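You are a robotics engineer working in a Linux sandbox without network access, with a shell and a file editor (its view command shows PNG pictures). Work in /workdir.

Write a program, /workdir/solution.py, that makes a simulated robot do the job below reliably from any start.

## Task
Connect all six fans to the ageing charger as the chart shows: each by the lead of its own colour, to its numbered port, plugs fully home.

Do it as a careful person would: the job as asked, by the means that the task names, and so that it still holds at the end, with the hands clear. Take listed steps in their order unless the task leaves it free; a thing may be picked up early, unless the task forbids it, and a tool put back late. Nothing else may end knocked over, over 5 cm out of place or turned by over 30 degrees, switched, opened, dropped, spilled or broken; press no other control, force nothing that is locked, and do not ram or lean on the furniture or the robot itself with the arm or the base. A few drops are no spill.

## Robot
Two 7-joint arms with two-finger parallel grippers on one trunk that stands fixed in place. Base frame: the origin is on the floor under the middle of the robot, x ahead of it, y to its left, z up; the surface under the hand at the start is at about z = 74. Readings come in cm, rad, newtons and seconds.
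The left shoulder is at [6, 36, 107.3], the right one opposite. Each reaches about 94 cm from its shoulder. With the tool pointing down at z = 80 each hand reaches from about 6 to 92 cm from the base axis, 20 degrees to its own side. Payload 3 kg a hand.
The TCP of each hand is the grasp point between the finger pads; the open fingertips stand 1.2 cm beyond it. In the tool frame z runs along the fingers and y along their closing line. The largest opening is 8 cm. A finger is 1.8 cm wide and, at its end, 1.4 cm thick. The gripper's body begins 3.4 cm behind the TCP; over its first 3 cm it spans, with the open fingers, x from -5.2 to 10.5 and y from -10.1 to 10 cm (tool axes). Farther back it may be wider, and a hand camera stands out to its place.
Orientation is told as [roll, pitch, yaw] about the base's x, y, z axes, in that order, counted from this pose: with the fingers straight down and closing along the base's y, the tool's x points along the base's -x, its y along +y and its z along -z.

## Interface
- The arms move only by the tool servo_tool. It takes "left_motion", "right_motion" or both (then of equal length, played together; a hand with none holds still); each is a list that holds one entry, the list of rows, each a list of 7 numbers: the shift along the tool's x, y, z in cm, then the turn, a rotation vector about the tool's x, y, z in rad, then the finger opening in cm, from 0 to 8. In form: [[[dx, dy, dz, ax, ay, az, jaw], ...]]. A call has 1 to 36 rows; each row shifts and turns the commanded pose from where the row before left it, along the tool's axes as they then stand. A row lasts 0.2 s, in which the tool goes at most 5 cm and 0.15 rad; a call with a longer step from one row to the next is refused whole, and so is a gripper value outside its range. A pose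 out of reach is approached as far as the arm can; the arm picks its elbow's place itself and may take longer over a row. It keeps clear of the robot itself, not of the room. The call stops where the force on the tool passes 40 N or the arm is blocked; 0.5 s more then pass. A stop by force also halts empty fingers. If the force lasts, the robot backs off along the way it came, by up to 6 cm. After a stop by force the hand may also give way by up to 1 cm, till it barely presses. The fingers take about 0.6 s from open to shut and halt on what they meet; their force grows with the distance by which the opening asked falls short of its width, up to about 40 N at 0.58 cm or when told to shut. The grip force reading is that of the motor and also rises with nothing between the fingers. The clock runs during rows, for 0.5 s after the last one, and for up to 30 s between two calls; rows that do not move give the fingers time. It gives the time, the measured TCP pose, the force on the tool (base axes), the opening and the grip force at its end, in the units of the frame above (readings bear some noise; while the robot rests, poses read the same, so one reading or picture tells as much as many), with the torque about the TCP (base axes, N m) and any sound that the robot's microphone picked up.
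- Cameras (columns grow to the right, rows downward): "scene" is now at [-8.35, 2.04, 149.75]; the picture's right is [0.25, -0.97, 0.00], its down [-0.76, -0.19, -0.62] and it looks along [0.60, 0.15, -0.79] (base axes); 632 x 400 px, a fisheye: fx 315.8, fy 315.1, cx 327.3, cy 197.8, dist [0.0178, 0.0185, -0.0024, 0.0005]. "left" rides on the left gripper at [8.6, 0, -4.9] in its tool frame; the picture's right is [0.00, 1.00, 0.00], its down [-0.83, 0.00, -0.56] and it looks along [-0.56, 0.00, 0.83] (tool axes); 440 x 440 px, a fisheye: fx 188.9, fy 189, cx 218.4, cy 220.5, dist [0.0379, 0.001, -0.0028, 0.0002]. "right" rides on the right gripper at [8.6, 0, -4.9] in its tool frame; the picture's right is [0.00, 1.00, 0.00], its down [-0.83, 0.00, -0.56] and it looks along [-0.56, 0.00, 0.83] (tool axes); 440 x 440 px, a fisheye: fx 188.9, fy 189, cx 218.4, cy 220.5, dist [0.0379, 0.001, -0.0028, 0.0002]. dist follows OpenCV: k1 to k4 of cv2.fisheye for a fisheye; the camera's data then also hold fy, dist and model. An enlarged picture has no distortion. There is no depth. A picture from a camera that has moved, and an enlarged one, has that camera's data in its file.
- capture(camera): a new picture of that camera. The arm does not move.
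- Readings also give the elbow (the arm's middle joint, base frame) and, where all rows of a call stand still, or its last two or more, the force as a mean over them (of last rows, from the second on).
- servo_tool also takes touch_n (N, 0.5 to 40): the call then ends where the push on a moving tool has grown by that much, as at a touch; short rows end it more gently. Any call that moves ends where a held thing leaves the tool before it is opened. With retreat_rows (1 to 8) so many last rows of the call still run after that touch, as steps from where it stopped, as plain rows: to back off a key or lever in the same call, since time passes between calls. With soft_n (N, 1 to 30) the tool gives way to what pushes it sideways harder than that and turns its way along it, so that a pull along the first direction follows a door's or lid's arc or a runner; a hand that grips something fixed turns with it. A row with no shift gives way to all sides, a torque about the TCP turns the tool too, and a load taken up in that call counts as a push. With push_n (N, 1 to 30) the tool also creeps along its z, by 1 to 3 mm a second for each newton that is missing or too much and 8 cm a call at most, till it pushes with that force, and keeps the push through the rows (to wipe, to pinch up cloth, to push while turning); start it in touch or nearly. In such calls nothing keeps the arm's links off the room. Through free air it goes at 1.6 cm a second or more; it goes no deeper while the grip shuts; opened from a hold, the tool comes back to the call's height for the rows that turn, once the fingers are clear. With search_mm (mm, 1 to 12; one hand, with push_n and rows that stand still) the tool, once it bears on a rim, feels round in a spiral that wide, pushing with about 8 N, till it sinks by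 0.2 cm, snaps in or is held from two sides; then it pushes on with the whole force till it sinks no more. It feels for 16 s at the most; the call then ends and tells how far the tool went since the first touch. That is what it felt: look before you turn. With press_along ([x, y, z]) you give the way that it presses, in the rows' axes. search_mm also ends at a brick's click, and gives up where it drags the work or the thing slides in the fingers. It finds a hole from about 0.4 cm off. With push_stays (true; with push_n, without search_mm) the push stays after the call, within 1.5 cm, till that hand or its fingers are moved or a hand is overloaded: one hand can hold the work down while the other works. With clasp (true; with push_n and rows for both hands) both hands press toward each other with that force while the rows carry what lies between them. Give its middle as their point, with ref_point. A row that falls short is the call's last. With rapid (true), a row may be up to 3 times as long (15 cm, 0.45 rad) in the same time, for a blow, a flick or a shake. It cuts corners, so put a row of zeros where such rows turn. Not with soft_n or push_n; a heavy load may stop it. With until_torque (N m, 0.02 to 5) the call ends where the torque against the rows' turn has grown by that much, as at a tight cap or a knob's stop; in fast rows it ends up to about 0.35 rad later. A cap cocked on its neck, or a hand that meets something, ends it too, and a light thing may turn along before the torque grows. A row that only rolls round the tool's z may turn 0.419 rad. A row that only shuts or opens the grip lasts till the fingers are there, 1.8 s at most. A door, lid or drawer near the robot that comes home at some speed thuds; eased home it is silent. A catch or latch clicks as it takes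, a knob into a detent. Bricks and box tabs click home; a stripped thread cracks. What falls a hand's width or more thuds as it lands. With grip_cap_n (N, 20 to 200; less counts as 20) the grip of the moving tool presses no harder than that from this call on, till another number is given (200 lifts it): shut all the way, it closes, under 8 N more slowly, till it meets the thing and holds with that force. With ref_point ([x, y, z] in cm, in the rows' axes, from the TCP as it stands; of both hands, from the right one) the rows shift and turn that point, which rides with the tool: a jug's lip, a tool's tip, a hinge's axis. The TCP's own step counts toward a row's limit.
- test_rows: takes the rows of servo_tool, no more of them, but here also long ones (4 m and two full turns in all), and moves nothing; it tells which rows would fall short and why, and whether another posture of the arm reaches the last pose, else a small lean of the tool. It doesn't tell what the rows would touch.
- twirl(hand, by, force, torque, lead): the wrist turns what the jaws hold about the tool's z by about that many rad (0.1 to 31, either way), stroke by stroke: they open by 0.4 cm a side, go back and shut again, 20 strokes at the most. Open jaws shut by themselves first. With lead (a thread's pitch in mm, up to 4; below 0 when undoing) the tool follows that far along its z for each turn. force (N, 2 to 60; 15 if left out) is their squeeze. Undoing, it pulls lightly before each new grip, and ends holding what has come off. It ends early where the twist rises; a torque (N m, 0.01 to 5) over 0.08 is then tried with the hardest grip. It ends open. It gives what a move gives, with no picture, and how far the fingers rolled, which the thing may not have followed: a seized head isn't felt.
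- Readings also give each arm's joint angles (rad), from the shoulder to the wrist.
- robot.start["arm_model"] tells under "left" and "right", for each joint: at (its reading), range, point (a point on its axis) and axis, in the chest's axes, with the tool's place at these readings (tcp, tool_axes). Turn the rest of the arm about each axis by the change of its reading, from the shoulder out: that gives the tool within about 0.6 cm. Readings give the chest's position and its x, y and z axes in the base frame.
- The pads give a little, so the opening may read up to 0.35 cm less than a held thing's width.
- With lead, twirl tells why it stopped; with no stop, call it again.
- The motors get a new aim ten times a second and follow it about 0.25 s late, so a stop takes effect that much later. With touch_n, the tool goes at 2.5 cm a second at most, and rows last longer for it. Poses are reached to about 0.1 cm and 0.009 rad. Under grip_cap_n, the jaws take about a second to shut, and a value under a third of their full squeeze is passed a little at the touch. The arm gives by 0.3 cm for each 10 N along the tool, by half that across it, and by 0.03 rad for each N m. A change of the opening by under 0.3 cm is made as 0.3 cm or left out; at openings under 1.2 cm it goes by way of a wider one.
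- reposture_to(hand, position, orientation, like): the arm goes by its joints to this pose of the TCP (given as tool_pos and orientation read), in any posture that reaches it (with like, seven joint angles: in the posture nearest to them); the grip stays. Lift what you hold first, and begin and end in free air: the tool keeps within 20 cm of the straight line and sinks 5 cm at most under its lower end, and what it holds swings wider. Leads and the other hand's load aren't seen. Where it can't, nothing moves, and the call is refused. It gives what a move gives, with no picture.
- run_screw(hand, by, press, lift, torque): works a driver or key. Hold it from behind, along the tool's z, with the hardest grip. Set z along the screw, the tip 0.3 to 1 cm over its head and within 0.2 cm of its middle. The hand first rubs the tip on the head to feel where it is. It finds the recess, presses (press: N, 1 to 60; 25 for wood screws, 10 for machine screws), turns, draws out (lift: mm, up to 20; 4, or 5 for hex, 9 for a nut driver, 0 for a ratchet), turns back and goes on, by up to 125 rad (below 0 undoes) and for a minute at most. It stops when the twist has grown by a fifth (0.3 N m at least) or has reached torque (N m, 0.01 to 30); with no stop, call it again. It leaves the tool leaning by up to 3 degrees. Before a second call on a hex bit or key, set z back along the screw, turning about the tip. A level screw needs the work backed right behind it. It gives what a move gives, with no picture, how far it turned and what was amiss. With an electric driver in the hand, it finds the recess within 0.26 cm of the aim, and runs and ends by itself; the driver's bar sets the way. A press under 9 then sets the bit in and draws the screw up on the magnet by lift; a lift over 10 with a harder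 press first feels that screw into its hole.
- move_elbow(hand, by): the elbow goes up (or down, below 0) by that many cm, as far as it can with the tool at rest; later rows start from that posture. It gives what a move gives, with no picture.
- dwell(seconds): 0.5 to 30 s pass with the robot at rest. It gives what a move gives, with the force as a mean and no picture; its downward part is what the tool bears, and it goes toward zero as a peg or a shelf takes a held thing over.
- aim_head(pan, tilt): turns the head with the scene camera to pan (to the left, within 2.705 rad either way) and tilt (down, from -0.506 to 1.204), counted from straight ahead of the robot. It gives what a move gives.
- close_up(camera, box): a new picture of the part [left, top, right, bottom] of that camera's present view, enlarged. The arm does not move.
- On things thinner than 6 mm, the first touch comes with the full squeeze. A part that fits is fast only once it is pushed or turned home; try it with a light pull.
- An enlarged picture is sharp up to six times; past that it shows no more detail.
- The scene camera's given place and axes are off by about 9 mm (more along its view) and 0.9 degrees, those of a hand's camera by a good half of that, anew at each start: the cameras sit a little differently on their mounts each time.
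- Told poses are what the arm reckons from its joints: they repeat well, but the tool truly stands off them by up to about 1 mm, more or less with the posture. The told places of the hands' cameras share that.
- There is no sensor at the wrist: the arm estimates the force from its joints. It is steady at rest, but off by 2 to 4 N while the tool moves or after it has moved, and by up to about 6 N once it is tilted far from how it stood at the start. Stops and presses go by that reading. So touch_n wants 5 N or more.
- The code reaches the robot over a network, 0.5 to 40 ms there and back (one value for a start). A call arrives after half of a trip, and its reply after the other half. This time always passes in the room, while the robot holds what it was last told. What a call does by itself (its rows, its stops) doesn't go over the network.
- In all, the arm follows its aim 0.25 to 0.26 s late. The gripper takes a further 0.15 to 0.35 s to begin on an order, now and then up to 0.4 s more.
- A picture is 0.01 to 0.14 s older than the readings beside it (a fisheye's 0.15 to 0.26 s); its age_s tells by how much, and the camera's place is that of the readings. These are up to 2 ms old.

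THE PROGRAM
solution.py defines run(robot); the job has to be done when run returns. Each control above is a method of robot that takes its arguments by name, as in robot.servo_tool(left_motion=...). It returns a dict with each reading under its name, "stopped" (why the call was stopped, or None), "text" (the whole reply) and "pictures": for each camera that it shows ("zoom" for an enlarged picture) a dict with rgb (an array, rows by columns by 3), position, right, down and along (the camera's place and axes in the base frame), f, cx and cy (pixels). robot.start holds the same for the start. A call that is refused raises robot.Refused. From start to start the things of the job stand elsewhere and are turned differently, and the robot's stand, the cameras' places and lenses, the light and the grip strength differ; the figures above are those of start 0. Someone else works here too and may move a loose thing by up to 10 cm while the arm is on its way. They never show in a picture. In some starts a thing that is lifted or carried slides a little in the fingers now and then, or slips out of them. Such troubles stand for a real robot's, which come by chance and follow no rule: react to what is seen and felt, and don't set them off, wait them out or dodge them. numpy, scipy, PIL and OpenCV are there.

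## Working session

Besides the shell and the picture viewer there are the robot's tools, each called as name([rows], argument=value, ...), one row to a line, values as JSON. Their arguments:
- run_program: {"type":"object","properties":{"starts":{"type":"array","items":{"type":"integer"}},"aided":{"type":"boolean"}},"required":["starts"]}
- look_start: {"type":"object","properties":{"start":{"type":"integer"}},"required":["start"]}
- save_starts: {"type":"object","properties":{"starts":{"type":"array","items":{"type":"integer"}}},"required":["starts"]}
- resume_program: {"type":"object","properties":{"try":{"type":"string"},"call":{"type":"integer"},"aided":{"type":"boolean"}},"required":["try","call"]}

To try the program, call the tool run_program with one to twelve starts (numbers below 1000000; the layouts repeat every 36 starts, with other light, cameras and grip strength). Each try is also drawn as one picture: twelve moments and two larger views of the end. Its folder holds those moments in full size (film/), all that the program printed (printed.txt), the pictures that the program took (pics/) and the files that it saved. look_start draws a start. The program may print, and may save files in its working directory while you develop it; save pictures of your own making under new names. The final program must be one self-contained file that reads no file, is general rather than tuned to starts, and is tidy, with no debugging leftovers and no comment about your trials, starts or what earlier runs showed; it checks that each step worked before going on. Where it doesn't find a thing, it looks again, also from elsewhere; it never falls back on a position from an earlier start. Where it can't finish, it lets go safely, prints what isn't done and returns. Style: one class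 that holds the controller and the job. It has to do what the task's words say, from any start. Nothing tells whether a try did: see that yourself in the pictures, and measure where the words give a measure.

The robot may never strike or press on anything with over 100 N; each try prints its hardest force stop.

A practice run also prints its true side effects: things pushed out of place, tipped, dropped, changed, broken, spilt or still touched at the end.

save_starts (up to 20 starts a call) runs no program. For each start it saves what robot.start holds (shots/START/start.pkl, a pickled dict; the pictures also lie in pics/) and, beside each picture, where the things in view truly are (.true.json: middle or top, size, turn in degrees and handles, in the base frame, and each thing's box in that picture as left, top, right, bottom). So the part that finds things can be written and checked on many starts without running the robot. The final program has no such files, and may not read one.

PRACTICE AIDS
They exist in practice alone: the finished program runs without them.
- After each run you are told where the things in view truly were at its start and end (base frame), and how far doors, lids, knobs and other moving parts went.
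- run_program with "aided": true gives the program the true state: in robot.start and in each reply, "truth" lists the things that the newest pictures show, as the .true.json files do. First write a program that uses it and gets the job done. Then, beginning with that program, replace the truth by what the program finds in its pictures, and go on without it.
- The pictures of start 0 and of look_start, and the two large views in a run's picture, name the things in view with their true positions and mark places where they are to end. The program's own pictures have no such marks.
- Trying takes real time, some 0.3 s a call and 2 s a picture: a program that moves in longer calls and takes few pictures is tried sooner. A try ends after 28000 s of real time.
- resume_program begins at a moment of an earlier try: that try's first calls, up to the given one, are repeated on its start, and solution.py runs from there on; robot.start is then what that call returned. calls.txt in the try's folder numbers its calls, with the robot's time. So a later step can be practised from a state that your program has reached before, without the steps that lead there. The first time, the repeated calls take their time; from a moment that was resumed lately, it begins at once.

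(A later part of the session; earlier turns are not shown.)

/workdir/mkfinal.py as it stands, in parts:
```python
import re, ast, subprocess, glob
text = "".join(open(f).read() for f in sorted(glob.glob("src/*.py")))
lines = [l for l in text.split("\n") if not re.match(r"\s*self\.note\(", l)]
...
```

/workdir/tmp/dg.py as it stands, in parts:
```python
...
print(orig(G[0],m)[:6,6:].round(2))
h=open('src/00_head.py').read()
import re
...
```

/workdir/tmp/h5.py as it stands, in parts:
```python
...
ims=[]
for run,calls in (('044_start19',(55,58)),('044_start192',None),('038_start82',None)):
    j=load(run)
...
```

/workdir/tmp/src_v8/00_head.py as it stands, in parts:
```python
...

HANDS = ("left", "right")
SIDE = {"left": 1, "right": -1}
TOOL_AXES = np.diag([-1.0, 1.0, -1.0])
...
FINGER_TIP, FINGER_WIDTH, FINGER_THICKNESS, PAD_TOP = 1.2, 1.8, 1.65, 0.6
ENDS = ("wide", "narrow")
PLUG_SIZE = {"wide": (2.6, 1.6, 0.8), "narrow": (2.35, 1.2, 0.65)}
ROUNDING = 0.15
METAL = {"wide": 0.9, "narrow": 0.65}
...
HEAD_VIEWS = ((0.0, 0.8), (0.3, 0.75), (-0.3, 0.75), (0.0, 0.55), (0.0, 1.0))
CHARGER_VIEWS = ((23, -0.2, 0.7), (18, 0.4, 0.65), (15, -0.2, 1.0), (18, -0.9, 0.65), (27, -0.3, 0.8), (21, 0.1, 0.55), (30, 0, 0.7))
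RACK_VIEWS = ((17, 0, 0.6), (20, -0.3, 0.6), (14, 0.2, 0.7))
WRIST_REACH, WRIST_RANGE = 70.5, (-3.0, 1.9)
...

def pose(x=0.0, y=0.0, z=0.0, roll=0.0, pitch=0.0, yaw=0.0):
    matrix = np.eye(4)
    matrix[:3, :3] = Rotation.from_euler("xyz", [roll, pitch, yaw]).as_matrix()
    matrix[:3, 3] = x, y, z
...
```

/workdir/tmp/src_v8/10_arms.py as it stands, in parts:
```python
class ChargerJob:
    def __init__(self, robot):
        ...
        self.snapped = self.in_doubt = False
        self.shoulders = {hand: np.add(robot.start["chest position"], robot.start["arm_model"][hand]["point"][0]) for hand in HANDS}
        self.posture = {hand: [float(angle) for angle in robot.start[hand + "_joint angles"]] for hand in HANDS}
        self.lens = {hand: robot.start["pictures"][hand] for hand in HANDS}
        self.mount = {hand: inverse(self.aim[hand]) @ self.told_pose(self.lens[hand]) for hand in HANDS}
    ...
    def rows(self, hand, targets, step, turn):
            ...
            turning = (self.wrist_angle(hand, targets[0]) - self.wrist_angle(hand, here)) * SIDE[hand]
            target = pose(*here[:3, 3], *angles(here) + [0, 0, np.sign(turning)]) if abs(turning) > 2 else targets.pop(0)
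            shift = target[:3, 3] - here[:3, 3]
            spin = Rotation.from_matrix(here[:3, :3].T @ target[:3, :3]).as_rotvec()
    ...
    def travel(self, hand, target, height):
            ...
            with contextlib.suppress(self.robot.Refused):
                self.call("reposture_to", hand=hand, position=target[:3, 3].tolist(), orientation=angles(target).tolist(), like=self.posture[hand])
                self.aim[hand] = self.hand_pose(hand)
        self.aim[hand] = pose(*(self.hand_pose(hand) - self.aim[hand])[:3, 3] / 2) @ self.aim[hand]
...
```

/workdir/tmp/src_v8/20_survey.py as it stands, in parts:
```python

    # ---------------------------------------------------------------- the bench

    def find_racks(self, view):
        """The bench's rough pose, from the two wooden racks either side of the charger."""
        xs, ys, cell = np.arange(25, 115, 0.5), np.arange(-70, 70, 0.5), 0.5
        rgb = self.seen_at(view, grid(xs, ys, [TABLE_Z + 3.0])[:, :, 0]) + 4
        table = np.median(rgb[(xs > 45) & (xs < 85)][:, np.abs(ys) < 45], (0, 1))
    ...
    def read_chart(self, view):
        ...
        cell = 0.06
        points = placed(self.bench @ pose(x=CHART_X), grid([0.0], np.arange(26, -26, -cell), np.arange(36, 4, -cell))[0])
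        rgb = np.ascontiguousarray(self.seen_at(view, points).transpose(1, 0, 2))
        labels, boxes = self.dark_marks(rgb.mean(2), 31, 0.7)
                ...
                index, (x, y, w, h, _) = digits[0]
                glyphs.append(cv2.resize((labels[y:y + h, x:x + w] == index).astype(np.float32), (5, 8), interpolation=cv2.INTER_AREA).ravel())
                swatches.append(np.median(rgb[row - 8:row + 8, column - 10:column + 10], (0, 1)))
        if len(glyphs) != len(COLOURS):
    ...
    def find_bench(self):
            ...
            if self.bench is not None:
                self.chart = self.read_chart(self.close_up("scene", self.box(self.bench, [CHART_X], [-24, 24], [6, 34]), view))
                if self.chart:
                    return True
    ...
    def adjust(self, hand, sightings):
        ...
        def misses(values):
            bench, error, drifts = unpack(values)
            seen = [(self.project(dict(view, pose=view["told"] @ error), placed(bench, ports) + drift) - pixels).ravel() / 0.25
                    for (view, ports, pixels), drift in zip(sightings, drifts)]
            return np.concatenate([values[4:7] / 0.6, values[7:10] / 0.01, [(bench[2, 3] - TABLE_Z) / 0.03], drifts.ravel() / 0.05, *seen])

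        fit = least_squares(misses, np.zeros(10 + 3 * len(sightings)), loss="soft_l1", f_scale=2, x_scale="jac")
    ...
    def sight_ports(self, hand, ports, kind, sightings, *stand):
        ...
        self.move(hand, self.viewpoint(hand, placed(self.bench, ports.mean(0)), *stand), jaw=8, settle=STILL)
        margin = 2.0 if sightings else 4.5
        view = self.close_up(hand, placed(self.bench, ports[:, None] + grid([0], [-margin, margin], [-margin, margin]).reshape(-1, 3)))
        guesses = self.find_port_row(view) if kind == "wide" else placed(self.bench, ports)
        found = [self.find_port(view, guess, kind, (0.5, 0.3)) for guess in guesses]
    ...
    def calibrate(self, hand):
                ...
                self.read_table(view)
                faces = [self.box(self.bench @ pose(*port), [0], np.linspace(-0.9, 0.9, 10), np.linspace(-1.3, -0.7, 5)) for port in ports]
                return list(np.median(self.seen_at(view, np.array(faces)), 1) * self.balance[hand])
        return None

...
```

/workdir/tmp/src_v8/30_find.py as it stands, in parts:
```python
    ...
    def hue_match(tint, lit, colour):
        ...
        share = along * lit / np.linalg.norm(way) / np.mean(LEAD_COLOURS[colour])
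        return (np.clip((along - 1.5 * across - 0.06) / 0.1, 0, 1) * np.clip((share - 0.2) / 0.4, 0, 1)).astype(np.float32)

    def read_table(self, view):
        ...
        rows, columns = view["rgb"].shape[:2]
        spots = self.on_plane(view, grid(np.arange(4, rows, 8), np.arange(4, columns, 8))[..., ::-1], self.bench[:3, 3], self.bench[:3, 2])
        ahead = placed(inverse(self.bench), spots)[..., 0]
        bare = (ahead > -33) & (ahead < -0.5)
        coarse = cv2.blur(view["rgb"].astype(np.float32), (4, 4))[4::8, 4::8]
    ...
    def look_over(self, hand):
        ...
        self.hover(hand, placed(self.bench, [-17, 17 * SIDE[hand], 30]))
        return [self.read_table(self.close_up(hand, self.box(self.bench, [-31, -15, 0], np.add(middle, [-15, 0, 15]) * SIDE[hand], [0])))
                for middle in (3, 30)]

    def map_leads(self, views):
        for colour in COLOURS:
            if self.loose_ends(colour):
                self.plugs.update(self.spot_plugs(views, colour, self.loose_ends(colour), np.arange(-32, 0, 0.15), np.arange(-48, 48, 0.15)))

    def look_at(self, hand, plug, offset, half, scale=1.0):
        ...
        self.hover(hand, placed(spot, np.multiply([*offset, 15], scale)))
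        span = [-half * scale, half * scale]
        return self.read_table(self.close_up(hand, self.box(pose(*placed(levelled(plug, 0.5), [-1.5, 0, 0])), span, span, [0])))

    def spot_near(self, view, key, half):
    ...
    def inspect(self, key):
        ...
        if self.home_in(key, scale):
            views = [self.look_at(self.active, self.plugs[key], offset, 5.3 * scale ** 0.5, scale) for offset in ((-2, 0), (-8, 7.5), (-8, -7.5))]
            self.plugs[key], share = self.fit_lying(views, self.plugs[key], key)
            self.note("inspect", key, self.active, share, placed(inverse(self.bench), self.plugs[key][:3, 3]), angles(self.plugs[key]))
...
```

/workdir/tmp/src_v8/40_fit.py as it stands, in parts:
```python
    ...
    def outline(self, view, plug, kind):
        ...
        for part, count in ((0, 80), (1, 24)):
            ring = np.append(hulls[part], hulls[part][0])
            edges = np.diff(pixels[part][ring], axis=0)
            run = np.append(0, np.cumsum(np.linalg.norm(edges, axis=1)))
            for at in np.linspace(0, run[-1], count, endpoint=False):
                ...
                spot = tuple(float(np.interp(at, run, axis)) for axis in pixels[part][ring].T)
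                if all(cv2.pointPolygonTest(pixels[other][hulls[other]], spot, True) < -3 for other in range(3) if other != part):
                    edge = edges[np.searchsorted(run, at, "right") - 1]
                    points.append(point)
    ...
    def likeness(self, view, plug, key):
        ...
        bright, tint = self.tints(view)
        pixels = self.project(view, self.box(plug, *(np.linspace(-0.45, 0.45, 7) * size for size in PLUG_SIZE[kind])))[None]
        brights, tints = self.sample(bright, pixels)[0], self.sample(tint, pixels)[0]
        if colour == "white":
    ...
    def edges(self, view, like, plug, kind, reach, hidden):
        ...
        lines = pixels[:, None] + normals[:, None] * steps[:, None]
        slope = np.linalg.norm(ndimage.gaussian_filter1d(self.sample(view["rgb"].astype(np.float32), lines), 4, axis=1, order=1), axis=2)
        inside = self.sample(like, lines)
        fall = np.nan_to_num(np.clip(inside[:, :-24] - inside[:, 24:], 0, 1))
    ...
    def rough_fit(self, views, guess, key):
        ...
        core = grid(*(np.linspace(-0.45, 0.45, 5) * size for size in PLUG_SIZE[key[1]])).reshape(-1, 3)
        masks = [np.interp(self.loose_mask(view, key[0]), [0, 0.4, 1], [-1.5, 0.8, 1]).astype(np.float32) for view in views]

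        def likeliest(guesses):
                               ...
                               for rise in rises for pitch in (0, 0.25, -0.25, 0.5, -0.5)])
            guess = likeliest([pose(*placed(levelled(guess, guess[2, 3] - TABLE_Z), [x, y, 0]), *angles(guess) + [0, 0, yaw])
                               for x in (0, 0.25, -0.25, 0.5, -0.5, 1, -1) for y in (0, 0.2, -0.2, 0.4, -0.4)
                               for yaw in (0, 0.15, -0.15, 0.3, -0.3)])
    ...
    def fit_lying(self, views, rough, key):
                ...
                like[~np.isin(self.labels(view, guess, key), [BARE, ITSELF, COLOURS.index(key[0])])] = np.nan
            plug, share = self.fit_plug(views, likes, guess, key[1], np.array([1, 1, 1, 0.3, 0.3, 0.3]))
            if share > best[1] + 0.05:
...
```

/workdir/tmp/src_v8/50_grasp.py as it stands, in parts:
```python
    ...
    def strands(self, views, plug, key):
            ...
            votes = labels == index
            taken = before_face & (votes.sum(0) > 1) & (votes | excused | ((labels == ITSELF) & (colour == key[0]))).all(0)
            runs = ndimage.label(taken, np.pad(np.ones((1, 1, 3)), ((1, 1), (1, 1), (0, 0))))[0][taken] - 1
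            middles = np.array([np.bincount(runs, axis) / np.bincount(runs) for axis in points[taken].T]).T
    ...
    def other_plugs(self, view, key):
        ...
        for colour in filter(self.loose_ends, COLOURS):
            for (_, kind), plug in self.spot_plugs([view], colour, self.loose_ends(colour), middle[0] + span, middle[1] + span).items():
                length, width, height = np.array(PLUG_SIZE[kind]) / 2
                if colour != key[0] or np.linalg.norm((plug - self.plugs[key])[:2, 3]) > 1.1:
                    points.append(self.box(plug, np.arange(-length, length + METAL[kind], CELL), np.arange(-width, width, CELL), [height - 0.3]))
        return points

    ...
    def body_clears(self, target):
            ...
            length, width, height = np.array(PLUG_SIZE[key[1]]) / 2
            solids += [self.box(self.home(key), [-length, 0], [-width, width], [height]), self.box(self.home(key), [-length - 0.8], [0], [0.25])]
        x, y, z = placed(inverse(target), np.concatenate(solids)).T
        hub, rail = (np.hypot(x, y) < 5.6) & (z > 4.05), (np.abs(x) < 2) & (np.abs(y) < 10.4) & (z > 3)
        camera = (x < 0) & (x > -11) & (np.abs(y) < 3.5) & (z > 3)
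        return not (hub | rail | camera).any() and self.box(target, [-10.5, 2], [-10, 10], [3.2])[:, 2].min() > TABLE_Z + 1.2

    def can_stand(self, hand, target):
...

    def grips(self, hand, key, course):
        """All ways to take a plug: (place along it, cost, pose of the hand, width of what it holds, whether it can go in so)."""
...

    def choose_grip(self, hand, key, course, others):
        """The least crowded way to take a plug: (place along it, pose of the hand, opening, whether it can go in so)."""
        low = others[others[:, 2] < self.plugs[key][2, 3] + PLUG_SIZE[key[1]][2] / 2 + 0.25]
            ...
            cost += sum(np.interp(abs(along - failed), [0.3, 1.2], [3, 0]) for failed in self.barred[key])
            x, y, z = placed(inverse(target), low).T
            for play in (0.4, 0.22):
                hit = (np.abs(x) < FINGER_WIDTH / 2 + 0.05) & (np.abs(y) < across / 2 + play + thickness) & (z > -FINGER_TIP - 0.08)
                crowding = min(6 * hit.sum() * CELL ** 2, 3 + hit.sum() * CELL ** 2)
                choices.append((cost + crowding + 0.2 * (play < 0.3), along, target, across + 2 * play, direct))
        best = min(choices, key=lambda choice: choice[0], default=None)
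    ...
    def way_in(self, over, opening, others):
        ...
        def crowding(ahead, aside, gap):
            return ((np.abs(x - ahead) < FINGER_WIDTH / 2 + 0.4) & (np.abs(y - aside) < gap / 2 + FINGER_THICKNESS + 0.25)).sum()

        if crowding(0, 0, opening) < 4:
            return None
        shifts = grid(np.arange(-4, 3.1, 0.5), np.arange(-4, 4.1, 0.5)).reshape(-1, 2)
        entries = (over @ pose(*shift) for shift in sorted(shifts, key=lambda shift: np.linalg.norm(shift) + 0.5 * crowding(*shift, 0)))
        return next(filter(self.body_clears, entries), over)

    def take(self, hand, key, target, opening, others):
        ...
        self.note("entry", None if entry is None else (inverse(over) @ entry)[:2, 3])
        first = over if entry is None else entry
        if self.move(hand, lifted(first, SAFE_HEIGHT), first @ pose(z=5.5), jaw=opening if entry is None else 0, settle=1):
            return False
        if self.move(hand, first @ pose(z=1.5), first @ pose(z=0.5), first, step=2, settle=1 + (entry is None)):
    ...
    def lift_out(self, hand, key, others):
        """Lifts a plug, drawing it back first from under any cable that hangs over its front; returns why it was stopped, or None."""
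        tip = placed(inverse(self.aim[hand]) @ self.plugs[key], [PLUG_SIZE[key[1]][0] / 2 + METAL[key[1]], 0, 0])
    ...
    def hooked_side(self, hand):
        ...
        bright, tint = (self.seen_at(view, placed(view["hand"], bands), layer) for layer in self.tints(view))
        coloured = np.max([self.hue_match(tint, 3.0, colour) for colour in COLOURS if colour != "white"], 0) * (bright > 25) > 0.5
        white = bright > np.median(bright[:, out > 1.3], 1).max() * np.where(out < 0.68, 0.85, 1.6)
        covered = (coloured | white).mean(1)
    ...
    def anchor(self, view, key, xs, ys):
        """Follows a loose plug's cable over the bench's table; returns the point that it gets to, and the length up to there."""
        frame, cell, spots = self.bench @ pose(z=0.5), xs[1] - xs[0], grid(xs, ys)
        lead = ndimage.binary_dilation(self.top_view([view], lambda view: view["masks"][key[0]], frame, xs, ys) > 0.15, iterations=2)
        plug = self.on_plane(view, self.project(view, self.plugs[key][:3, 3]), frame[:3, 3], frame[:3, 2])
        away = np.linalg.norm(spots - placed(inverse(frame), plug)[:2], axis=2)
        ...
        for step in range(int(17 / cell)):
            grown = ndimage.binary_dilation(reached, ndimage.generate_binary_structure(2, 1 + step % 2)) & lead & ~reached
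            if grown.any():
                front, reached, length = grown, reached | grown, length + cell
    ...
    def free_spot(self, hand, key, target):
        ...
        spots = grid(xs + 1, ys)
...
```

```bash
cd /workdir; cat > tmp/tidy1.py <<'EOF'
from ed import *
import glob,re
for f in glob.glob('src/*.py'):
    s=open(f).read(); s=s.replace("placed(inverse(self.bench), ","self.on_bench("); open(f,'w').write(s)

edit('src/00_head.py',
("CHARGER_VIEWS = ((23, -0.2, 0.7), (18, 0.4, 0.65), (15, -0.2, 1.0), (18, -0.9, 0.65), (27, -0.3, 0.8), (21, 0.1, 0.55), (30, 0, 0.7))",
 "CHARGER_VIEWS = ((23, -0.2, 0.7), (18, 0.4, 0.65), (15, -0.2, 1.0), (18, -0.9, 0.65),\n                 (27, -0.3, 0.8), (21, 0.1, 0.55), (30, 0, 0.7))"),
('''ENDS = ("wide", "narrow")\n''','''\nENDS = ("wide", "narrow")\n'''),
("HANDS = (\"left\", \"right\")\n","# The robot\nHANDS = (\"left\", \"right\")\n"),
)
between('src/00_head.py','# The robot\n','\n\ndef pose(','''# The robot
HANDS = ("left", "right")
SIDE = {"left": 1, "right": -1}
TOOL_AXES = np.diag([-1.0, 1.0, -1.0])
FINGER_TIP, FINGER_WIDTH, FINGER_THICKNESS, PAD_TOP = 1.2, 1.8, 1.65, 0.6
WRIST_REACH, WRIST_RANGE = 70.5, (-3.0, 1.9)
TABLE_Z = 74.0

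# The leads: the wide plug goes into the charger, the narrow one into the fan
ENDS = ("wide", "narrow")
PLUG_SIZE = {"wide": (2.6, 1.6, 0.8), "narrow": (2.35, 1.2, 0.65)}
ROUNDING = 0.15
METAL = {"wide": 0.9, "narrow": 0.65}
LEAD_COLOURS = {"blue": (0.8, 1.3, 1.85), "yellow": (2.4, 2.0, 0.58), "green": (0.8, 1.55, 1.1),
                "purple": (1.38, 1.02, 1.7), "white": (2.5, 2.35, 2.2), "pink": (2.2, 1.33, 1.5)}
COLOURS = tuple(LEAD_COLOURS)

# The bench, in its own axes, and the chart's digits as 5 x 8 patterns of ink
PORT_SIZE = {"wide": (1.33, 0.58), "narrow": (0.96, 0.38)}
RECESS = {"wide": 0.0, "narrow": 0.15}
CHARGER_PORTS = [(0.0, y, 4.0) for y in (7.5, 4.5, 1.5, -1.5, -4.5, -7.5)]
FAN_PORTS = [(0.0, y, 5.0) for y in (28.5, 21.5, 14.5, -14.5, -21.5, -28.5)]
FAN_COLOURS = {"blue": (0.95, 1.01, 1.04), "yellow": (1.24, 1.08, 0.67), "green": (0.94, 1.08, 0.99),
               "purple": (1.01, 0.96, 1.03), "white": (1.04, 1.0, 0.96), "pink": (1.19, 0.91, 0.9)}
CHART_X = 15.0
DIGITS = ("15982 99993 24994 02995 02996 01898 01899 01799", "49960 99794 98395 22594 02980 18920 49854 69999",
          "49961 99695 33496 00993 11497 79199 59799 17994", "18981 29991 39891 58593 86593 98896 66798 00295",
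          "99992 89662 79651 69796 23198 79289 59798 16884", "48861 88694 98152 99772 79797 79298 59698 17994")

# Looking: the head's (pan, tilt), a hand camera's (distance, bearing, elevation), and labels of pixels
HEAD_VIEWS = ((0.0, 0.8), (0.3, 0.75), (-0.3, 0.75), (0.0, 0.55), (0.0, 1.0))
CHARGER_VIEWS = ((23, -0.2, 0.7), (18, 0.4, 0.65), (15, -0.2, 1.0), (18, -0.9, 0.65),
                 (27, -0.3, 0.8), (21, 0.1, 0.55), (30, 0, 0.7))
RACK_VIEWS = ((17, 0, 0.6), (20, -0.3, 0.6), (14, 0.2, 0.7))
BARE, ITSELF, UNSEEN = -1, -2, -3
CELL = 0.12

# Handling: heights over the table, grips, the (roll, height) that tips a cable off a finger, and patience
SAFE_HEIGHT, CARRY_HEIGHT, LAY_HEIGHT = 10.5, 8.0, 1.4
LOW_TIP, HIGH_TIP = 0.12, 0.42
REAR_HOLD = -1.8
SKEWS = (0, 0.15, -0.15, 0.3, -0.3, 0.6, -0.6, 0.85, -0.85, 1.1, -1.1)
TIPS = ((0.8, 11), (1.1, 13), (1.3, 14), (1.3, 17))
STILL = 4
ATTEMPTS, ROUNDS = 16, 12
''')

edit('src/10_arms.py',
('''        self.shoulders = {hand: np.add(robot.start["chest position"], robot.start["arm_model"][hand]["point"][0]) for hand in HANDS}
''','''        self.shoulders = {hand: np.add(robot.start["chest position"], robot.start["arm_model"][hand]["point"][0])
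                          for hand in HANDS}
'''),
('''            target = pose(*here[:3, 3], *angles(here) + [0, 0, np.sign(turning)]) if abs(turning) > 2 else targets.pop(0)
''','''            detour = pose(*here[:3, 3], *angles(here) + [0, 0, np.sign(turning)])
            target = detour if abs(turning) > 2 else targets.pop(0)
'''),
('''position=target[:3, 3].tolist(), orientation=angles(target).tolist(), like=self.posture[hand])''',
 '''position=target[:3, 3].tolist(),
                          orientation=angles(target).tolist(), like=self.posture[hand])'''))

edit('src/20_survey.py',
('''    # ---------------------------------------------------------------- the bench

''','''    # ---------------------------------------------------------------- the bench

    def on_bench(self, points):
        return placed(inverse(self.bench), points)

'''),
('''        points = placed(self.bench @ pose(x=CHART_X), grid([0.0], np.arange(26, -26, -cell), np.arange(36, 4, -cell))[0])
''','''        points = placed(self.bench, grid([CHART_X], np.arange(26, -26, -cell), np.arange(36, 4, -cell))[0])
'''),
('''                glyphs.append(cv2.resize((labels[y:y + h, x:x + w] == index).astype(np.float32), (5, 8), interpolation=cv2.INTER_AREA).ravel())
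''','''                ink = (labels[y:y + h, x:x + w] == index).astype(np.float32)
                glyphs.append(cv2.resize(ink, (5, 8), interpolation=cv2.INTER_AREA).ravel())
'''),
('''                self.chart = self.read_chart(self.close_up("scene", self.box(self.bench, [CHART_X], [-24, 24], [6, 34]), view))
''','''                sheet = self.box(self.bench, [CHART_X], [-24, 24], [6, 34])
                self.chart = self.read_chart(self.close_up("scene", sheet, view))
'''),
('''            seen = [(self.project(dict(view, pose=view["told"] @ error), placed(bench, ports) + drift) - pixels).ravel() / 0.25
                    for (view, ports, pixels), drift in zip(sightings, drifts)]
            return np.concatenate([values[4:7] / 0.6, values[7:10] / 0.01, [(bench[2, 3] - TABLE_Z) / 0.03], drifts.ravel() / 0.05, *seen])
''','''            seen = [self.project(dict(view, pose=view["told"] @ error), placed(bench, ports) + drift) - pixels
                    for (view, ports, pixels), drift in zip(sightings, drifts)]
            priors = values[4:7] / 0.6, values[7:10] / 0.01, [(bench[2, 3] - TABLE_Z) / 0.03], drifts.ravel() / 0.05
            return np.concatenate([*priors, np.concatenate(seen).ravel() / 0.25])
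'''),
('''        margin = 2.0 if sightings else 4.5
        view = self.close_up(hand, placed(self.bench, ports[:, None] + grid([0], [-margin, margin], [-margin, margin]).reshape(-1, 3)))
''','''        margin = (-2.0, 2.0) if sightings else (-4.5, 4.5)
        view = self.close_up(hand, [self.box(self.bench @ pose(*port), [0], margin, margin) for port in ports])
'''),
('''                faces = [self.box(self.bench @ pose(*port), [0], np.linspace(-0.9, 0.9, 10), np.linspace(-1.3, -0.7, 5)) for port in ports]
''','''                faces = [self.box(self.bench @ pose(*port), [0], np.linspace(-0.9, 0.9, 10), np.linspace(-1.3, -0.7, 5))
                         for port in ports]
'''))

edit('src/30_find.py',
('''        return (np.clip((along - 1.5 * across - 0.06) / 0.1, 0, 1) * np.clip((share - 0.2) / 0.4, 0, 1)).astype(np.float32)
''','''        match = np.clip((along - 1.5 * across - 0.06) / 0.1, 0, 1) * np.clip((share - 0.2) / 0.4, 0, 1)
        return match.astype(np.float32)
'''),
('''        spots = self.on_plane(view, grid(np.arange(4, rows, 8), np.arange(4, columns, 8))[..., ::-1], self.bench[:3, 3], self.bench[:3, 2])
        ahead = self.on_bench(spots)[..., 0]
''','''        pixels = grid(np.arange(4, rows, 8), np.arange(4, columns, 8))[..., ::-1]
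        ahead = self.on_bench(self.on_plane(view, pixels, self.bench[:3, 3], self.bench[:3, 2]))[..., 0]
'''),
('''        return [self.read_table(self.close_up(hand, self.box(self.bench, [-31, -15, 0], np.add(middle, [-15, 0, 15]) * SIDE[hand], [0])))
                for middle in (3, 30)]
''','''        patches = [self.box(self.bench, [-31, -15, 0], np.add(y, [-15, 0, 15]) * SIDE[hand], [0]) for y in (3, 30)]
        return [self.read_table(self.close_up(hand, patch)) for patch in patches]
'''),
('''        for colour in COLOURS:
            if self.loose_ends(colour):
                self.plugs.update(self.spot_plugs(views, colour, self.loose_ends(colour), np.arange(-32, 0, 0.15), np.arange(-48, 48, 0.15)))
''','''        xs, ys = np.arange(-32, 0, 0.15), np.arange(-48, 48, 0.15)
        for colour in filter(self.loose_ends, COLOURS):
            self.plugs.update(self.spot_plugs(views, colour, self.loose_ends(colour), xs, ys))
'''),
('''        span = [-half * scale, half * scale]
        return self.read_table(self.close_up(hand, self.box(pose(*placed(levelled(plug, 0.5), [-1.5, 0, 0])), span, span, [0])))
''','''        middle, span = pose(*placed(levelled(plug, 0.5), [-1.5, 0, 0])), [-half * scale, half * scale]
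        return self.read_table(self.close_up(hand, self.box(middle, span, span, [0])))
'''),
('''5.3 * scale ** 0.5, scale) for offset in ((-2, 0), (-8, 7.5), (-8, -7.5))]''','''5.3 * scale ** 0.5, scale)
                     for offset in ((-2, 0), (-8, 7.5), (-8, -7.5))]'''))

edit('src/40_fit.py',
('''                if all(cv2.pointPolygonTest(pixels[other][hulls[other]], spot, True) < -3 for other in range(3) if other != part):
''','''                if all(cv2.pointPolygonTest(other, spot, True) < -3 for other in others):
'''),
('''            ring = np.append(hulls[part], hulls[part][0])
''','''            ring = np.append(hulls[part], hulls[part][0])
            others = [pixels[other][hulls[other]] for other in range(len(shells)) if other != part]
'''),
('''        pixels = self.project(view, self.box(plug, *(np.linspace(-0.45, 0.45, 7) * size for size in PLUG_SIZE[kind])))[None]
''','''        core = self.box(plug, *(np.linspace(-0.45, 0.45, 7) * size for size in PLUG_SIZE[kind]))
        pixels = self.project(view, core)[None]
'''),
('''        slope = np.linalg.norm(ndimage.gaussian_filter1d(self.sample(view["rgb"].astype(np.float32), lines), 4, axis=1, order=1), axis=2)
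''','''        colours = self.sample(view["rgb"].astype(np.float32), lines)
        slope = np.linalg.norm(ndimage.gaussian_filter1d(colours, 4, axis=1, order=1), axis=2)
'''),
('''[-1.5, 0.8, 1]).astype(np.float32) for view in views]''','''[-1.5, 0.8, 1]).astype(np.float32)
                 for view in views]'''),
('''            guess = likeliest([pose(*placed(levelled(guess, guess[2, 3] - TABLE_Z), [x, y, 0]), *angles(guess) + [0, 0, yaw])
''','''            level = levelled(guess, guess[2, 3] - TABLE_Z)
            guess = likeliest([pose(*placed(level, [x, y, 0]), *angles(guess) + [0, 0, yaw])
'''))

edit('src/50_grasp.py',
('''            taken = before_face & (votes.sum(0) > 1) & (votes | excused | ((labels == ITSELF) & (colour == key[0]))).all(0)
''','''            agreed = (votes | excused | ((labels == ITSELF) & (colour == key[0]))).all(0)
            taken = before_face & (votes.sum(0) > 1) & agreed
'''),
('''            for (_, kind), plug in self.spot_plugs([view], colour, self.loose_ends(colour), middle[0] + span, middle[1] + span).items():
''','''            found = self.spot_plugs([view], colour, self.loose_ends(colour), middle[0] + span, middle[1] + span)
            for (_, kind), plug in found.items():
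'''),
('''                    points.append(self.box(plug, np.arange(-length, length + METAL[kind], CELL), np.arange(-width, width, CELL), [height - 0.3]))
''','''                    xs, ys = np.arange(-length, length + METAL[kind], CELL), np.arange(-width, width, CELL)
                    points.append(self.box(plug, xs, ys, [height - 0.3]))
'''),
('''            solids += [self.box(self.home(key), [-length, 0], [-width, width], [height]), self.box(self.home(key), [-length - 0.8], [0], [0.25])]
''','''            solids.append(self.box(self.home(key), [-length, 0], [-width, width], [height]))
            solids.append(self.box(self.home(key), [-length - 0.8], [0], [0.25]))
'''),
('''        return not (hub | rail | camera).any() and self.box(target, [-10.5, 2], [-10, 10], [3.2])[:, 2].min() > TABLE_Z + 1.2
''','''        lowest = self.box(target, [-10.5, 2], [-10, 10], [3.2])[:, 2].min()
        return not (hub | rail | camera).any() and lowest > TABLE_Z + 1.2
'''),
('''        """The least crowded way to take a plug: (place along it, pose of the hand, opening, whether it can go in so)."""''',
 '''        """The least crowded way to take a plug: (place along it, hand's pose, opening, whether it can go in so)."""'''),
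('''                hit = (np.abs(x) < FINGER_WIDTH / 2 + 0.05) & (np.abs(y) < across / 2 + play + thickness) & (z > -FINGER_TIP - 0.08)
                crowding = min(6 * hit.sum() * CELL ** 2, 3 + hit.sum() * CELL ** 2)
''','''                hit = (beside & (np.abs(y) < across / 2 + play + thickness)).sum() * CELL ** 2
                crowding = min(6 * hit, 3 + hit)
'''),
('''            x, y, z = placed(inverse(target), low).T
''','''            x, y, z = placed(inverse(target), low).T
            beside = (np.abs(x) < FINGER_WIDTH / 2 + 0.05) & (z > -FINGER_TIP - 0.08)
'''),
('''            return ((np.abs(x - ahead) < FINGER_WIDTH / 2 + 0.4) & (np.abs(y - aside) < gap / 2 + FINGER_THICKNESS + 0.25)).sum()
''','''            beside = np.abs(x - ahead) < FINGER_WIDTH / 2 + 0.4
            return (beside & (np.abs(y - aside) < gap / 2 + FINGER_THICKNESS + 0.25)).sum()
'''),
('''        shifts = grid(np.arange(-4, 3.1, 0.5), np.arange(-4, 4.1, 0.5)).reshape(-1, 2)
        entries = (over @ pose(*shift) for shift in sorted(shifts, key=lambda shift: np.linalg.norm(shift) + 0.5 * crowding(*shift, 0)))
        return next(filter(self.body_clears, entries), over)
''','''        shifts = sorted(grid(np.arange(-4, 3.1, 0.5), np.arange(-4, 4.1, 0.5)).reshape(-1, 2),
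                        key=lambda shift: np.linalg.norm(shift) + 0.5 * crowding(*shift, 0))
        return next(filter(self.body_clears, (over @ pose(*shift) for shift in shifts)), over)
'''),
('''        first = over if entry is None else entry
        if self.move(hand, lifted(first, SAFE_HEIGHT), first @ pose(z=5.5), jaw=opening if entry is None else 0, settle=1):
''','''        first, jaw = (over, opening) if entry is None else (entry, 0)
        if self.move(hand, lifted(first, SAFE_HEIGHT), first @ pose(z=5.5), jaw=jaw, settle=1):
'''),
('''        """Lifts a plug, drawing it back first from under any cable that hangs over its front; returns why it was stopped, or None."""''',
 '''        """Lifts a plug, drawing it back first from under any cable; returns why it was stopped, or None."""'''),
('''        coloured = np.max([self.hue_match(tint, 3.0, colour) for colour in COLOURS if colour != "white"], 0) * (bright > 25) > 0.5
''','''        hues = [self.hue_match(tint, 3.0, colour) for colour in COLOURS if colour != "white"]
        coloured = (np.max(hues, 0) > 0.5) & (bright > 25)
'''),
('''        start = pose(*-self.bench[:3, 0] * np.clip(self.on_bench(self.aim[hand][:3, 3])[0] + 16, 0, 8)) @ self.aim[hand]
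''','''        back = np.clip(self.on_bench(self.aim[hand][:3, 3])[0] + 16, 0, 8)
        unturn = pose(yaw=-np.clip(angles(self.aim[hand])[2], -0.6, 0.6))
        start = self.drawn_back(self.aim[hand], back) @ unturn
'''),
('''        """Follows a loose plug's cable over the bench's table; returns the point that it gets to, and the length up to there."""''',
 '''        """Follows a loose plug's cable over the table; returns the point that it gets to and the length up to there."""'''),
('''        lead = ndimage.binary_dilation(self.top_view([view], lambda view: view["masks"][key[0]], frame, xs, ys) > 0.15, iterations=2)
''','''        mask = self.top_view([view], lambda view: view["masks"][key[0]], frame, xs, ys)
        lead = ndimage.binary_dilation(mask > 0.15, iterations=2)
'''),
('''            grown = ndimage.binary_dilation(reached, ndimage.generate_binary_structure(2, 1 + step % 2)) & lead & ~reached
''','''            stride = ndimage.generate_binary_structure(2, 1 + step % 2)
            grown = ndimage.binary_dilation(reached, stride) & lead & ~reached
'''),
('''        """Where the hand can lay a plug that it takes at this pose: clear of others, with the cable drawn rather than pushed."""''',
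 '''        """Where the hand can lay a plug taken at this pose: clear of others, its cable drawn rather than pushed."""'''),
('''        clutter = np.mean([np.abs(self.top_view([view], lambda _: others, self.bench @ pose(z=z), xs, ys)) for z in (0.3, 0.8, 2.2)], 0)
''','''        layers = [self.top_view([view], lambda _: others, self.bench @ pose(z=z), xs, ys) for z in (0.3, 0.8, 2.2)]
        clutter = np.abs(layers).mean(0)
'''),
('''        cost = np.interp(x, [-12, -7], [1, 0.5]) * sum(weight * ndimage.uniform_filter(clutter, size, mode="constant", cval=1)
                                                       for size, weight in (((16, 24), 50), ((24, 32), 12)))
        cost += sum(4 * np.exp(-(distance(self.on_bench(self.plugs[other][:3, 3])) / 4) ** 2) for other in self.plugs if other != key)
''','''        near, far = (ndimage.uniform_filter(clutter, size, mode="constant", cval=1) for size in ((16, 24), (24, 32)))
        cost = np.interp(x, [-12, -7], [1, 0.5]) * (50 * near + 12 * far)
        cost += sum(4 * np.exp(-(distance(self.on_bench(self.plugs[other][:3, 3])) / 4) ** 2)
                    for other in self.plugs if other != key)
'''),
('''        cost += 0.22 * distance(here) + 0.6 * np.maximum(length + 7 * tangled - distance(anchor), 0) + 0.03 * np.abs(y - self.ports[key][1, 3])
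''','''        cost += 0.22 * distance(here) + 0.03 * np.abs(y - self.ports[key][1, 3])
        cost += 0.6 * np.maximum(length + 7 * tangled - distance(anchor), 0)
'''),
('''        yaws = np.clip(np.arctan2(y - anchor[1], x - anchor[0]), -np.interp(x, [-12, -7], [1.2, 0.5]), np.interp(x, [-12, -7], [1.2, 0.5]))
''','''        leeway = np.interp(x, [-12, -7], [1.2, 0.5])
        yaws = np.clip(np.arctan2(y - anchor[1], x - anchor[0]), -leeway, leeway)
        pitch = np.clip(angles(plug)[1], 0, 0.4)
'''),
('''pose(*spot[:3, 3], pitch=np.clip(angles(plug)[1], 0, 0.4), yaw=yaw)''','''pose(*spot[:3, 3], pitch=pitch, yaw=yaw)'''),
('''            if self.can_stand(hand, rest) and any(all(self.can_stand(taker, grip) for grip in next_grips) for taker in takers):
''','''            can_take = (all(self.can_stand(taker, grip) for grip in next_grips) for taker in takers)
            if self.can_stand(hand, rest) and any(can_take):
'''),
('''            target = pose(*-0.5 * self.bench[:3, 0]) @ target
''','''            target = self.drawn_back(target, 0.5)
'''))
between('src/50_grasp.py','    def grips(self','    def choose_grip(','''    def finger_pose(self, place, height, tip, skew, lean, on_cable):
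        """The hand's pose round a place on a plug or its cable, with the fingertips that far over its underside."""
        _, pitch, yaw = angles(place)
        target = pose(*place[:3, 3], pitch=pitch * lean, yaw=yaw + skew) @ pose(z=FINGER_TIP + tip - height / 2)
        lowest = self.box(target, [-FINGER_WIDTH / 2, FINGER_WIDTH / 2], [0], [-FINGER_TIP])[:, 2].min() - TABLE_Z
        if place[2, 3] < TABLE_Z + 0.5:
            return pose(z=(0.05 if on_cable else tip) - lowest) @ target
        return pose(z=max(0, tip - lowest) - 0.2 * on_cable) @ target

    def grips(self, hand, key, course):
        """All ways to take a plug: (place along it, cost, hand's pose, width to hold, whether it can go in so)."""
        plug = self.plugs[key]
        holds = self.holds_for(key) if self.reaches_port(hand, key) and abs(angles(plug)[0]) < 0.65 else ()
        size = np.abs(plug[2, [[2, 1], [1, 2]]]) @ PLUG_SIZE[key[1]][1:] / np.hypot(*plug[2, 1:3])
        places = {along: (plug @ pose(x=along), *size) for along in holds + (-0.5, 0.2, -1.2, 0.9, REAR_HOLD)}
        places.update({-3.0 - index: (place, 0.6, 0.5) for index, place in enumerate(course)})
        for along, tip, skew, lean in itertools.product(places, (LOW_TIP, HIGH_TIP), SKEWS, (1, 0.6, 0)):
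            place, width, height = places[along]
            on_cable, by_rear = along < REAR_HOLD, along < -1.5
            too_skew = abs(skew) > 0.7 and abs(along) > 0.6 and not on_cable
            if too_skew or (by_rear and tip == HIGH_TIP) or (on_cable and lean):
                continue
            target = self.finger_pose(place, height, tip, skew, lean, on_cable)
            if not self.can_stand(hand, target):
                continue
            slant = abs(angles(place)[1]) * (1 - lean)
            direct = along in holds and abs(skew) < (0.2 if along == REAR_HOLD else 0.4) and slant < 0.16
            if direct:
                cost = 0.1 * holds.index(along) + (6 if by_rear else 2) * abs(skew) + slant
            else:
                cost = 2 + 0.1 * abs(along + 0.5) + on_cable * -along / 3 + 1.4 * abs(skew)
            cost += 0.8 * (tip == HIGH_TIP) + 0.01 * (1 - lean)
            yield along, cost, target, width / np.cos(skew) + FINGER_WIDTH * abs(np.tan(skew)), direct

''')
edit('src/20_survey.py',
('''    def find_racks(''','''    def drawn_back(self, target, distance):
        """The pose, that much farther from the bench's face."""
        return pose(*-distance * self.bench[:3, 0]) @ target

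    def find_racks('''))

edit('src/60_insert.py',
('''        """Looks at the plug between the fingers and at its port; returns its pose in the hand (None if it isn't that plug) and the view."""''',
 '''        """Looks at the held plug and its port; returns its pose in the hand (None if it isn't there) and the view."""'''),
('''                trust = [0.15, 0.05, 0.04, 0.01 if gap < PLUG_SIZE[kind][1] - 0.05 else 0.1, 0.025, np.interp(overlap, [0.5, 1], [0.06, 0.005])]
                plug, share = self.fit_plug([view], [like], guess, kind, np.array(trust), hidden, (overlap - PLUG_SIZE[kind][0]) / 2)
''','''                roll = 0.01 if gap < PLUG_SIZE[kind][1] - 0.05 else 0.1
                trust = [0.15, 0.05, 0.04, roll, 0.025, np.interp(overlap, [0.5, 1], [0.06, 0.005])]
                pivot = (overlap - PLUG_SIZE[kind][0]) / 2
                plug, share = self.fit_plug([view], [like], guess, kind, trust, hidden, pivot)
'''),
('''        """Pushes toward a pose in short steps, steering against the arm's give, till a plug snaps in or bears on the rim.''',
 '''        """Pushes toward a pose in short steps, steering against the arm's give, till a plug snaps in or meets the rim.'''),
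('''            if stopped or hardest > (11.5 if reached < rim else limit) or reached > 0.45 or (self.snapped and depth > 0.5):
''','''            too_hard = hardest > (11.5 if reached < rim else limit)
            if stopped or too_hard or reached > 0.45 or (self.snapped and depth > 0.5):
'''),
('''        width = PLUG_SIZE[key[1]][1]
        self.set_jaw(hand, max(self.state[hand + "_grip_width"] + 0.33, width + (0.2 if self.has_neighbour(key) else 0.6)))
''','''        opening = PLUG_SIZE[key[1]][1] + (0.2 if self.has_neighbour(key) else 0.6)
        self.set_jaw(hand, max(self.state[hand + "_grip_width"] + 0.33, opening))
'''),
('''self.move(hand, pose(*-self.bench[:3, 0] * back) @ self.aim[hand], step=0.4''','''self.move(hand, self.drawn_back(self.aim[hand], back), step=0.4'''),
('''        return np.abs(angles(held)).max() < 0.23 and 0.15 < self.overlap(key[1], held) < (0.65 if self.has_neighbour(key) else 2.3)
''','''        most = 0.65 if self.has_neighbour(key) else 2.3
        return np.abs(angles(held)).max() < 0.23 and 0.15 < self.overlap(key[1], held) < most
'''),
('''        before = pose(*placed(plug, [-PLUG_SIZE[key[1]][0] / 2 - FINGER_WIDTH / 2 - 1, 0, 0]), yaw=angles(self.bench)[2]) @ pose(z=0.8)
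        if not (self.move(hand, self.raised(hand, SAFE_HEIGHT), lifted(before, SAFE_HEIGHT), before @ pose(z=2.5), jaw=1.6)
                or self.move(hand, before, step=0.4, touch_n=7, settle=1)):
''','''        cable = placed(plug, [-PLUG_SIZE[key[1]][0] / 2 - FINGER_WIDTH / 2 - 1, 0, 0])
        before = pose(*cable, yaw=angles(self.bench)[2]) @ pose(z=0.8)
        way = self.raised(hand, SAFE_HEIGHT), lifted(before, SAFE_HEIGHT), before @ pose(z=2.5)
        if not (self.move(hand, *way, jaw=1.6) or self.move(hand, before, step=0.4, touch_n=7, settle=1)):
'''),
('''            plug, share = self.fit_plug(views, likes, home @ pose(x=-out), key[1], np.array([0.3, 0.1, 0.1, 0.05, 0.1, 0.1]),
''','''            plug, share = self.fit_plug(views, likes, home @ pose(x=-out), key[1], [0.3, 0.1, 0.1, 0.05, 0.1, 0.1],
'''),
('''        """Looks at the plugs in a group of ports and notes those that need a press; returns those that it doesn't see."""''',
 '''        """Looks at the plugs in a group of ports and marks those that need a press; returns those it doesn't see."""'''),
('''self.close_up(hand, np.concatenate([self.box(self.home(key), [-3, 2], [-2, 2], [0]) for key in keys]))''','''self.close_up(hand, [self.box(self.home(key), [-3, 2], [-2, 2], [0]) for key in keys])'''),
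('''        """Looks at all plugs that should be in, twice where in doubt; those that aren't will be sought below their ports."""''',
 '''        """Looks at all plugs that should be in, twice where in doubt; a missing one will be sought below its port."""'''))
edit('src/40_fit.py',("key[1], np.array([1, 1, 1, 0.3, 0.3, 0.3]))","key[1], [1, 1, 1, 0.3, 0.3, 0.3])"))

edit('src/70_job.py',
('''            faults = 20 * (pick > 0.8) + 15 * (not self.wrist_turns(hand, grip)) + 10 * (not self.reaches_port(hand, key))
            faults += 40 * (self.unable.get(key) == hand)
''','''            faults = 40 * (self.unable.get(key) == hand) + 20 * (pick > 0.8)
            faults += 15 * (not self.wrist_turns(hand, grip)) + 10 * (not self.reaches_port(hand, key))
'''),
('''        cable = port + (1 - share) ** 2 * [-3, 0] + 2 * share * (1 - share) * [-13, 0] + share ** 2 * way * 22 / np.linalg.norm(way)
''','''        end = way * 22 / np.linalg.norm(way)
        cable = port + (1 - share) ** 2 * [-3, 0] + 2 * share * (1 - share) * [-13, 0] + share ** 2 * end
'''),
('''        hangs = np.exp(-(np.linalg.norm(cable - grip, axis=1).min() / 3.5) ** 2) * np.interp(grip[0], [-14, -9], [2.5, 0.7])
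''','''        gap = np.linalg.norm(cable - grip, axis=1).min()
        hangs = np.exp(-(gap / 3.5) ** 2) * np.interp(grip[0], [-14, -9], [2.5, 0.7])
'''),
('''        return min(sorted(keys), default=None, key=lambda key: cost(key, keys) + 0.03 * (self.choose_hand(key) != self.active)
                   + 0.7 * max(self.attempts[key] - 3, 0))
''','''        def bother(key):
            return cost(key, keys) + 0.03 * (self.choose_hand(key) != self.active) + 0.7 * max(self.attempts[key] - 3, 0)

        return min(sorted(keys), default=None, key=bother)
'''),
('''self.move(hand, pose(*-2 * self.bench[:3, 0]) @ self.aim[hand], step=1)''','''self.move(hand, self.drawn_back(self.aim[hand], 2), step=1)'''))
EOF
PYTHONPATH=$PYTHONPATH:. python3 tmp/tidy1.py && ./build.sh t3.py && python3 mkfinal.py; awk 'length>120 {print FNR": "$0}' final.py; cat tmp/g4.py
```

```text
const TCP
const INTER_AREA
const MORPH_CLOSE
const INTER_LINEAR
const TM_CCORR
1419 lines; longest 121 ; over 130: 0
1326:             return cost(key, keys) + 0.03 * (self.choose_hand(key) != self.active) + 0.7 * max(self.attempts[key] - 3, 0)
from lv import *
from devjob import *
import sys,os,re,time
for run in sorted(os.path.basename(r) for r in glob.glob('runs/037_*')):
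    j=load(run); j.note=lambda *a:None
    low={int(l.split()[1][1:]):l for l in open(f'runs/{run}/notes.txt') if len(l.split())>7 and l.split()[2]=='inspect' and float(l.split()[6])<0.9}
    for i,v in enumerate(j.log):
        if v['call'] in low and 'plug' in v:
            vs=[j.read_table(x) for x in j.log[i-2:i+1]]
            j.seated=v['seated']; j.bench=v['bench']
            t=time.time(); p,s=j.fit_lying(vs,levelled(v['plug'],0.5),v['key'])
            print(run,v['call'],v['key'],low[v['call']].split()[6],angles(v['plug']),'->',round(s,2),angles(p),(p-v['plug'])[:3,3],round(time.time()-t,1))
```

```bash
cd /workdir; python3 - <<'EOF'
from ed import *
edit('src/70_job.py',('''            return cost(key, keys) + 0.03 * (self.choose_hand(key) != self.active) + 0.7 * max(self.attempts[key] - 3, 0)
''','''            other_hand = self.choose_hand(key) != self.active
            return cost(key, keys) + 0.03 * other_hand + 0.7 * max(self.attempts[key] - 3, 0)
'''))
EOF
./build.sh t3.py; cat tmp/src_v8/*.py > tmp/oldjob.py; cat > tmp/eq.py <<'EOF'
from lv import *
import devjob, oldjob, copy, collections
from devjob import *
worst=collections.defaultdict(float); n=collections.Counter()
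def cmp(name,a,b):
    n[name]+=1
    if a is None or b is None:
        d=0 if a is b else 99
    else: d=np.abs(np.array(a,float)-np.array(b,float)).max() if np.size(a) else 0
    worst[name]=max(worst[name],d)
for run in ('044_start19','044_start192','042_start154'):
    L=load(run)
    js=[]
    for m in (oldjob,devjob):
        j=m.ChargerJob.__new__(m.ChargerJob); j.__dict__.update({k:copy.deepcopy(v) for k,v in L.__dict__.items() if k!='log'}); j.note=lambda *a:None; js.append(j)
    sv=[v for v in L.log if v['camera']=='scene']
    r=[]
    for j in js:
        j.bench=j.find_racks(sv[0]); r.append(j.read_chart(sv[1]))
    print(r[0]==r[1],r[0])
    for i,v in enumerate(L.log):
        res=[]
        for j in js:
            j.bench=v['bench']; out={}
            if 'plug' in v:
                key=v['key']; j.seated=set(v['seated']); j.plugs={key:v['plug']}; j.barred.clear()
                vs=[j.read_table(dict(x)) for x in L.log[i-2:i+1]]
                if i%3==0: out['fit']=j.fit_lying(vs,levelled(v['plug'],0.5),key)[0]
                course,others=j.surroundings(vs,key); out['others']=others
                g=j.choose_grip(v['camera'],key,course,others)
                out['grip']=g and g[1]; out['open']=g and g[2]
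                if g: out['entry']=j.way_in(pose(z=1)@g[1],g[2],others)
            if 'target' in v:
                key=v['key']; j.seated=set(v['seated']); j.plugs=dict(v['plugs']); j.awkward.clear()
                j.hover=lambda *a:None; j.close_up=lambda *a:dict(v)
                out['spot']=j.free_spot(v['camera'],key,v['target'])
                j.attempts.clear(); k=j.next_plug(); out['next']=COLOURS.index(k[0])*2+ENDS.index(k[1])
            if 'held' in v:
                j.close_up=lambda *a:dict(v); j.state=dict(j.state); j.state[v['camera']+'_grip_width']=v['width']
                out['held']=j.measure_held(v['camera'],v['key'],v['held'],j.bench@j.ports[v['key']])[0]
            res.append(out)
        for k in res[0]: cmp(k,res[0][k],res[1][k])
print(dict(worst),dict(n))
EOF
PYTHONPATH=$PYTHONPATH:.:tmp python3 tmp/eq.py
```

```text
True {'blue': 2, 'yellow': 4, 'green': 1, 'purple': 6, 'white': 3, 'pink': 5}
True {'blue': 2, 'yellow': 4, 'green': 1, 'purple': 6, 'white': 3, 'pink': 5}
True {'blue': 2, 'yellow': 4, 'green': 1, 'purple': 6, 'white': 3, 'pink': 5}
{'others': 0.0, 'grip': 0.0, 'open': 0.0, 'entry': 0.0, 'spot': 0.0, 'next': 0.0, 'held': 0.0, 'fit': 0.0} {'others': 68, 'grip': 68, 'open': 68, 'entry': 68, 'spot': 30, 'next': 30, 'held': 38, 'fit': 21}
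```

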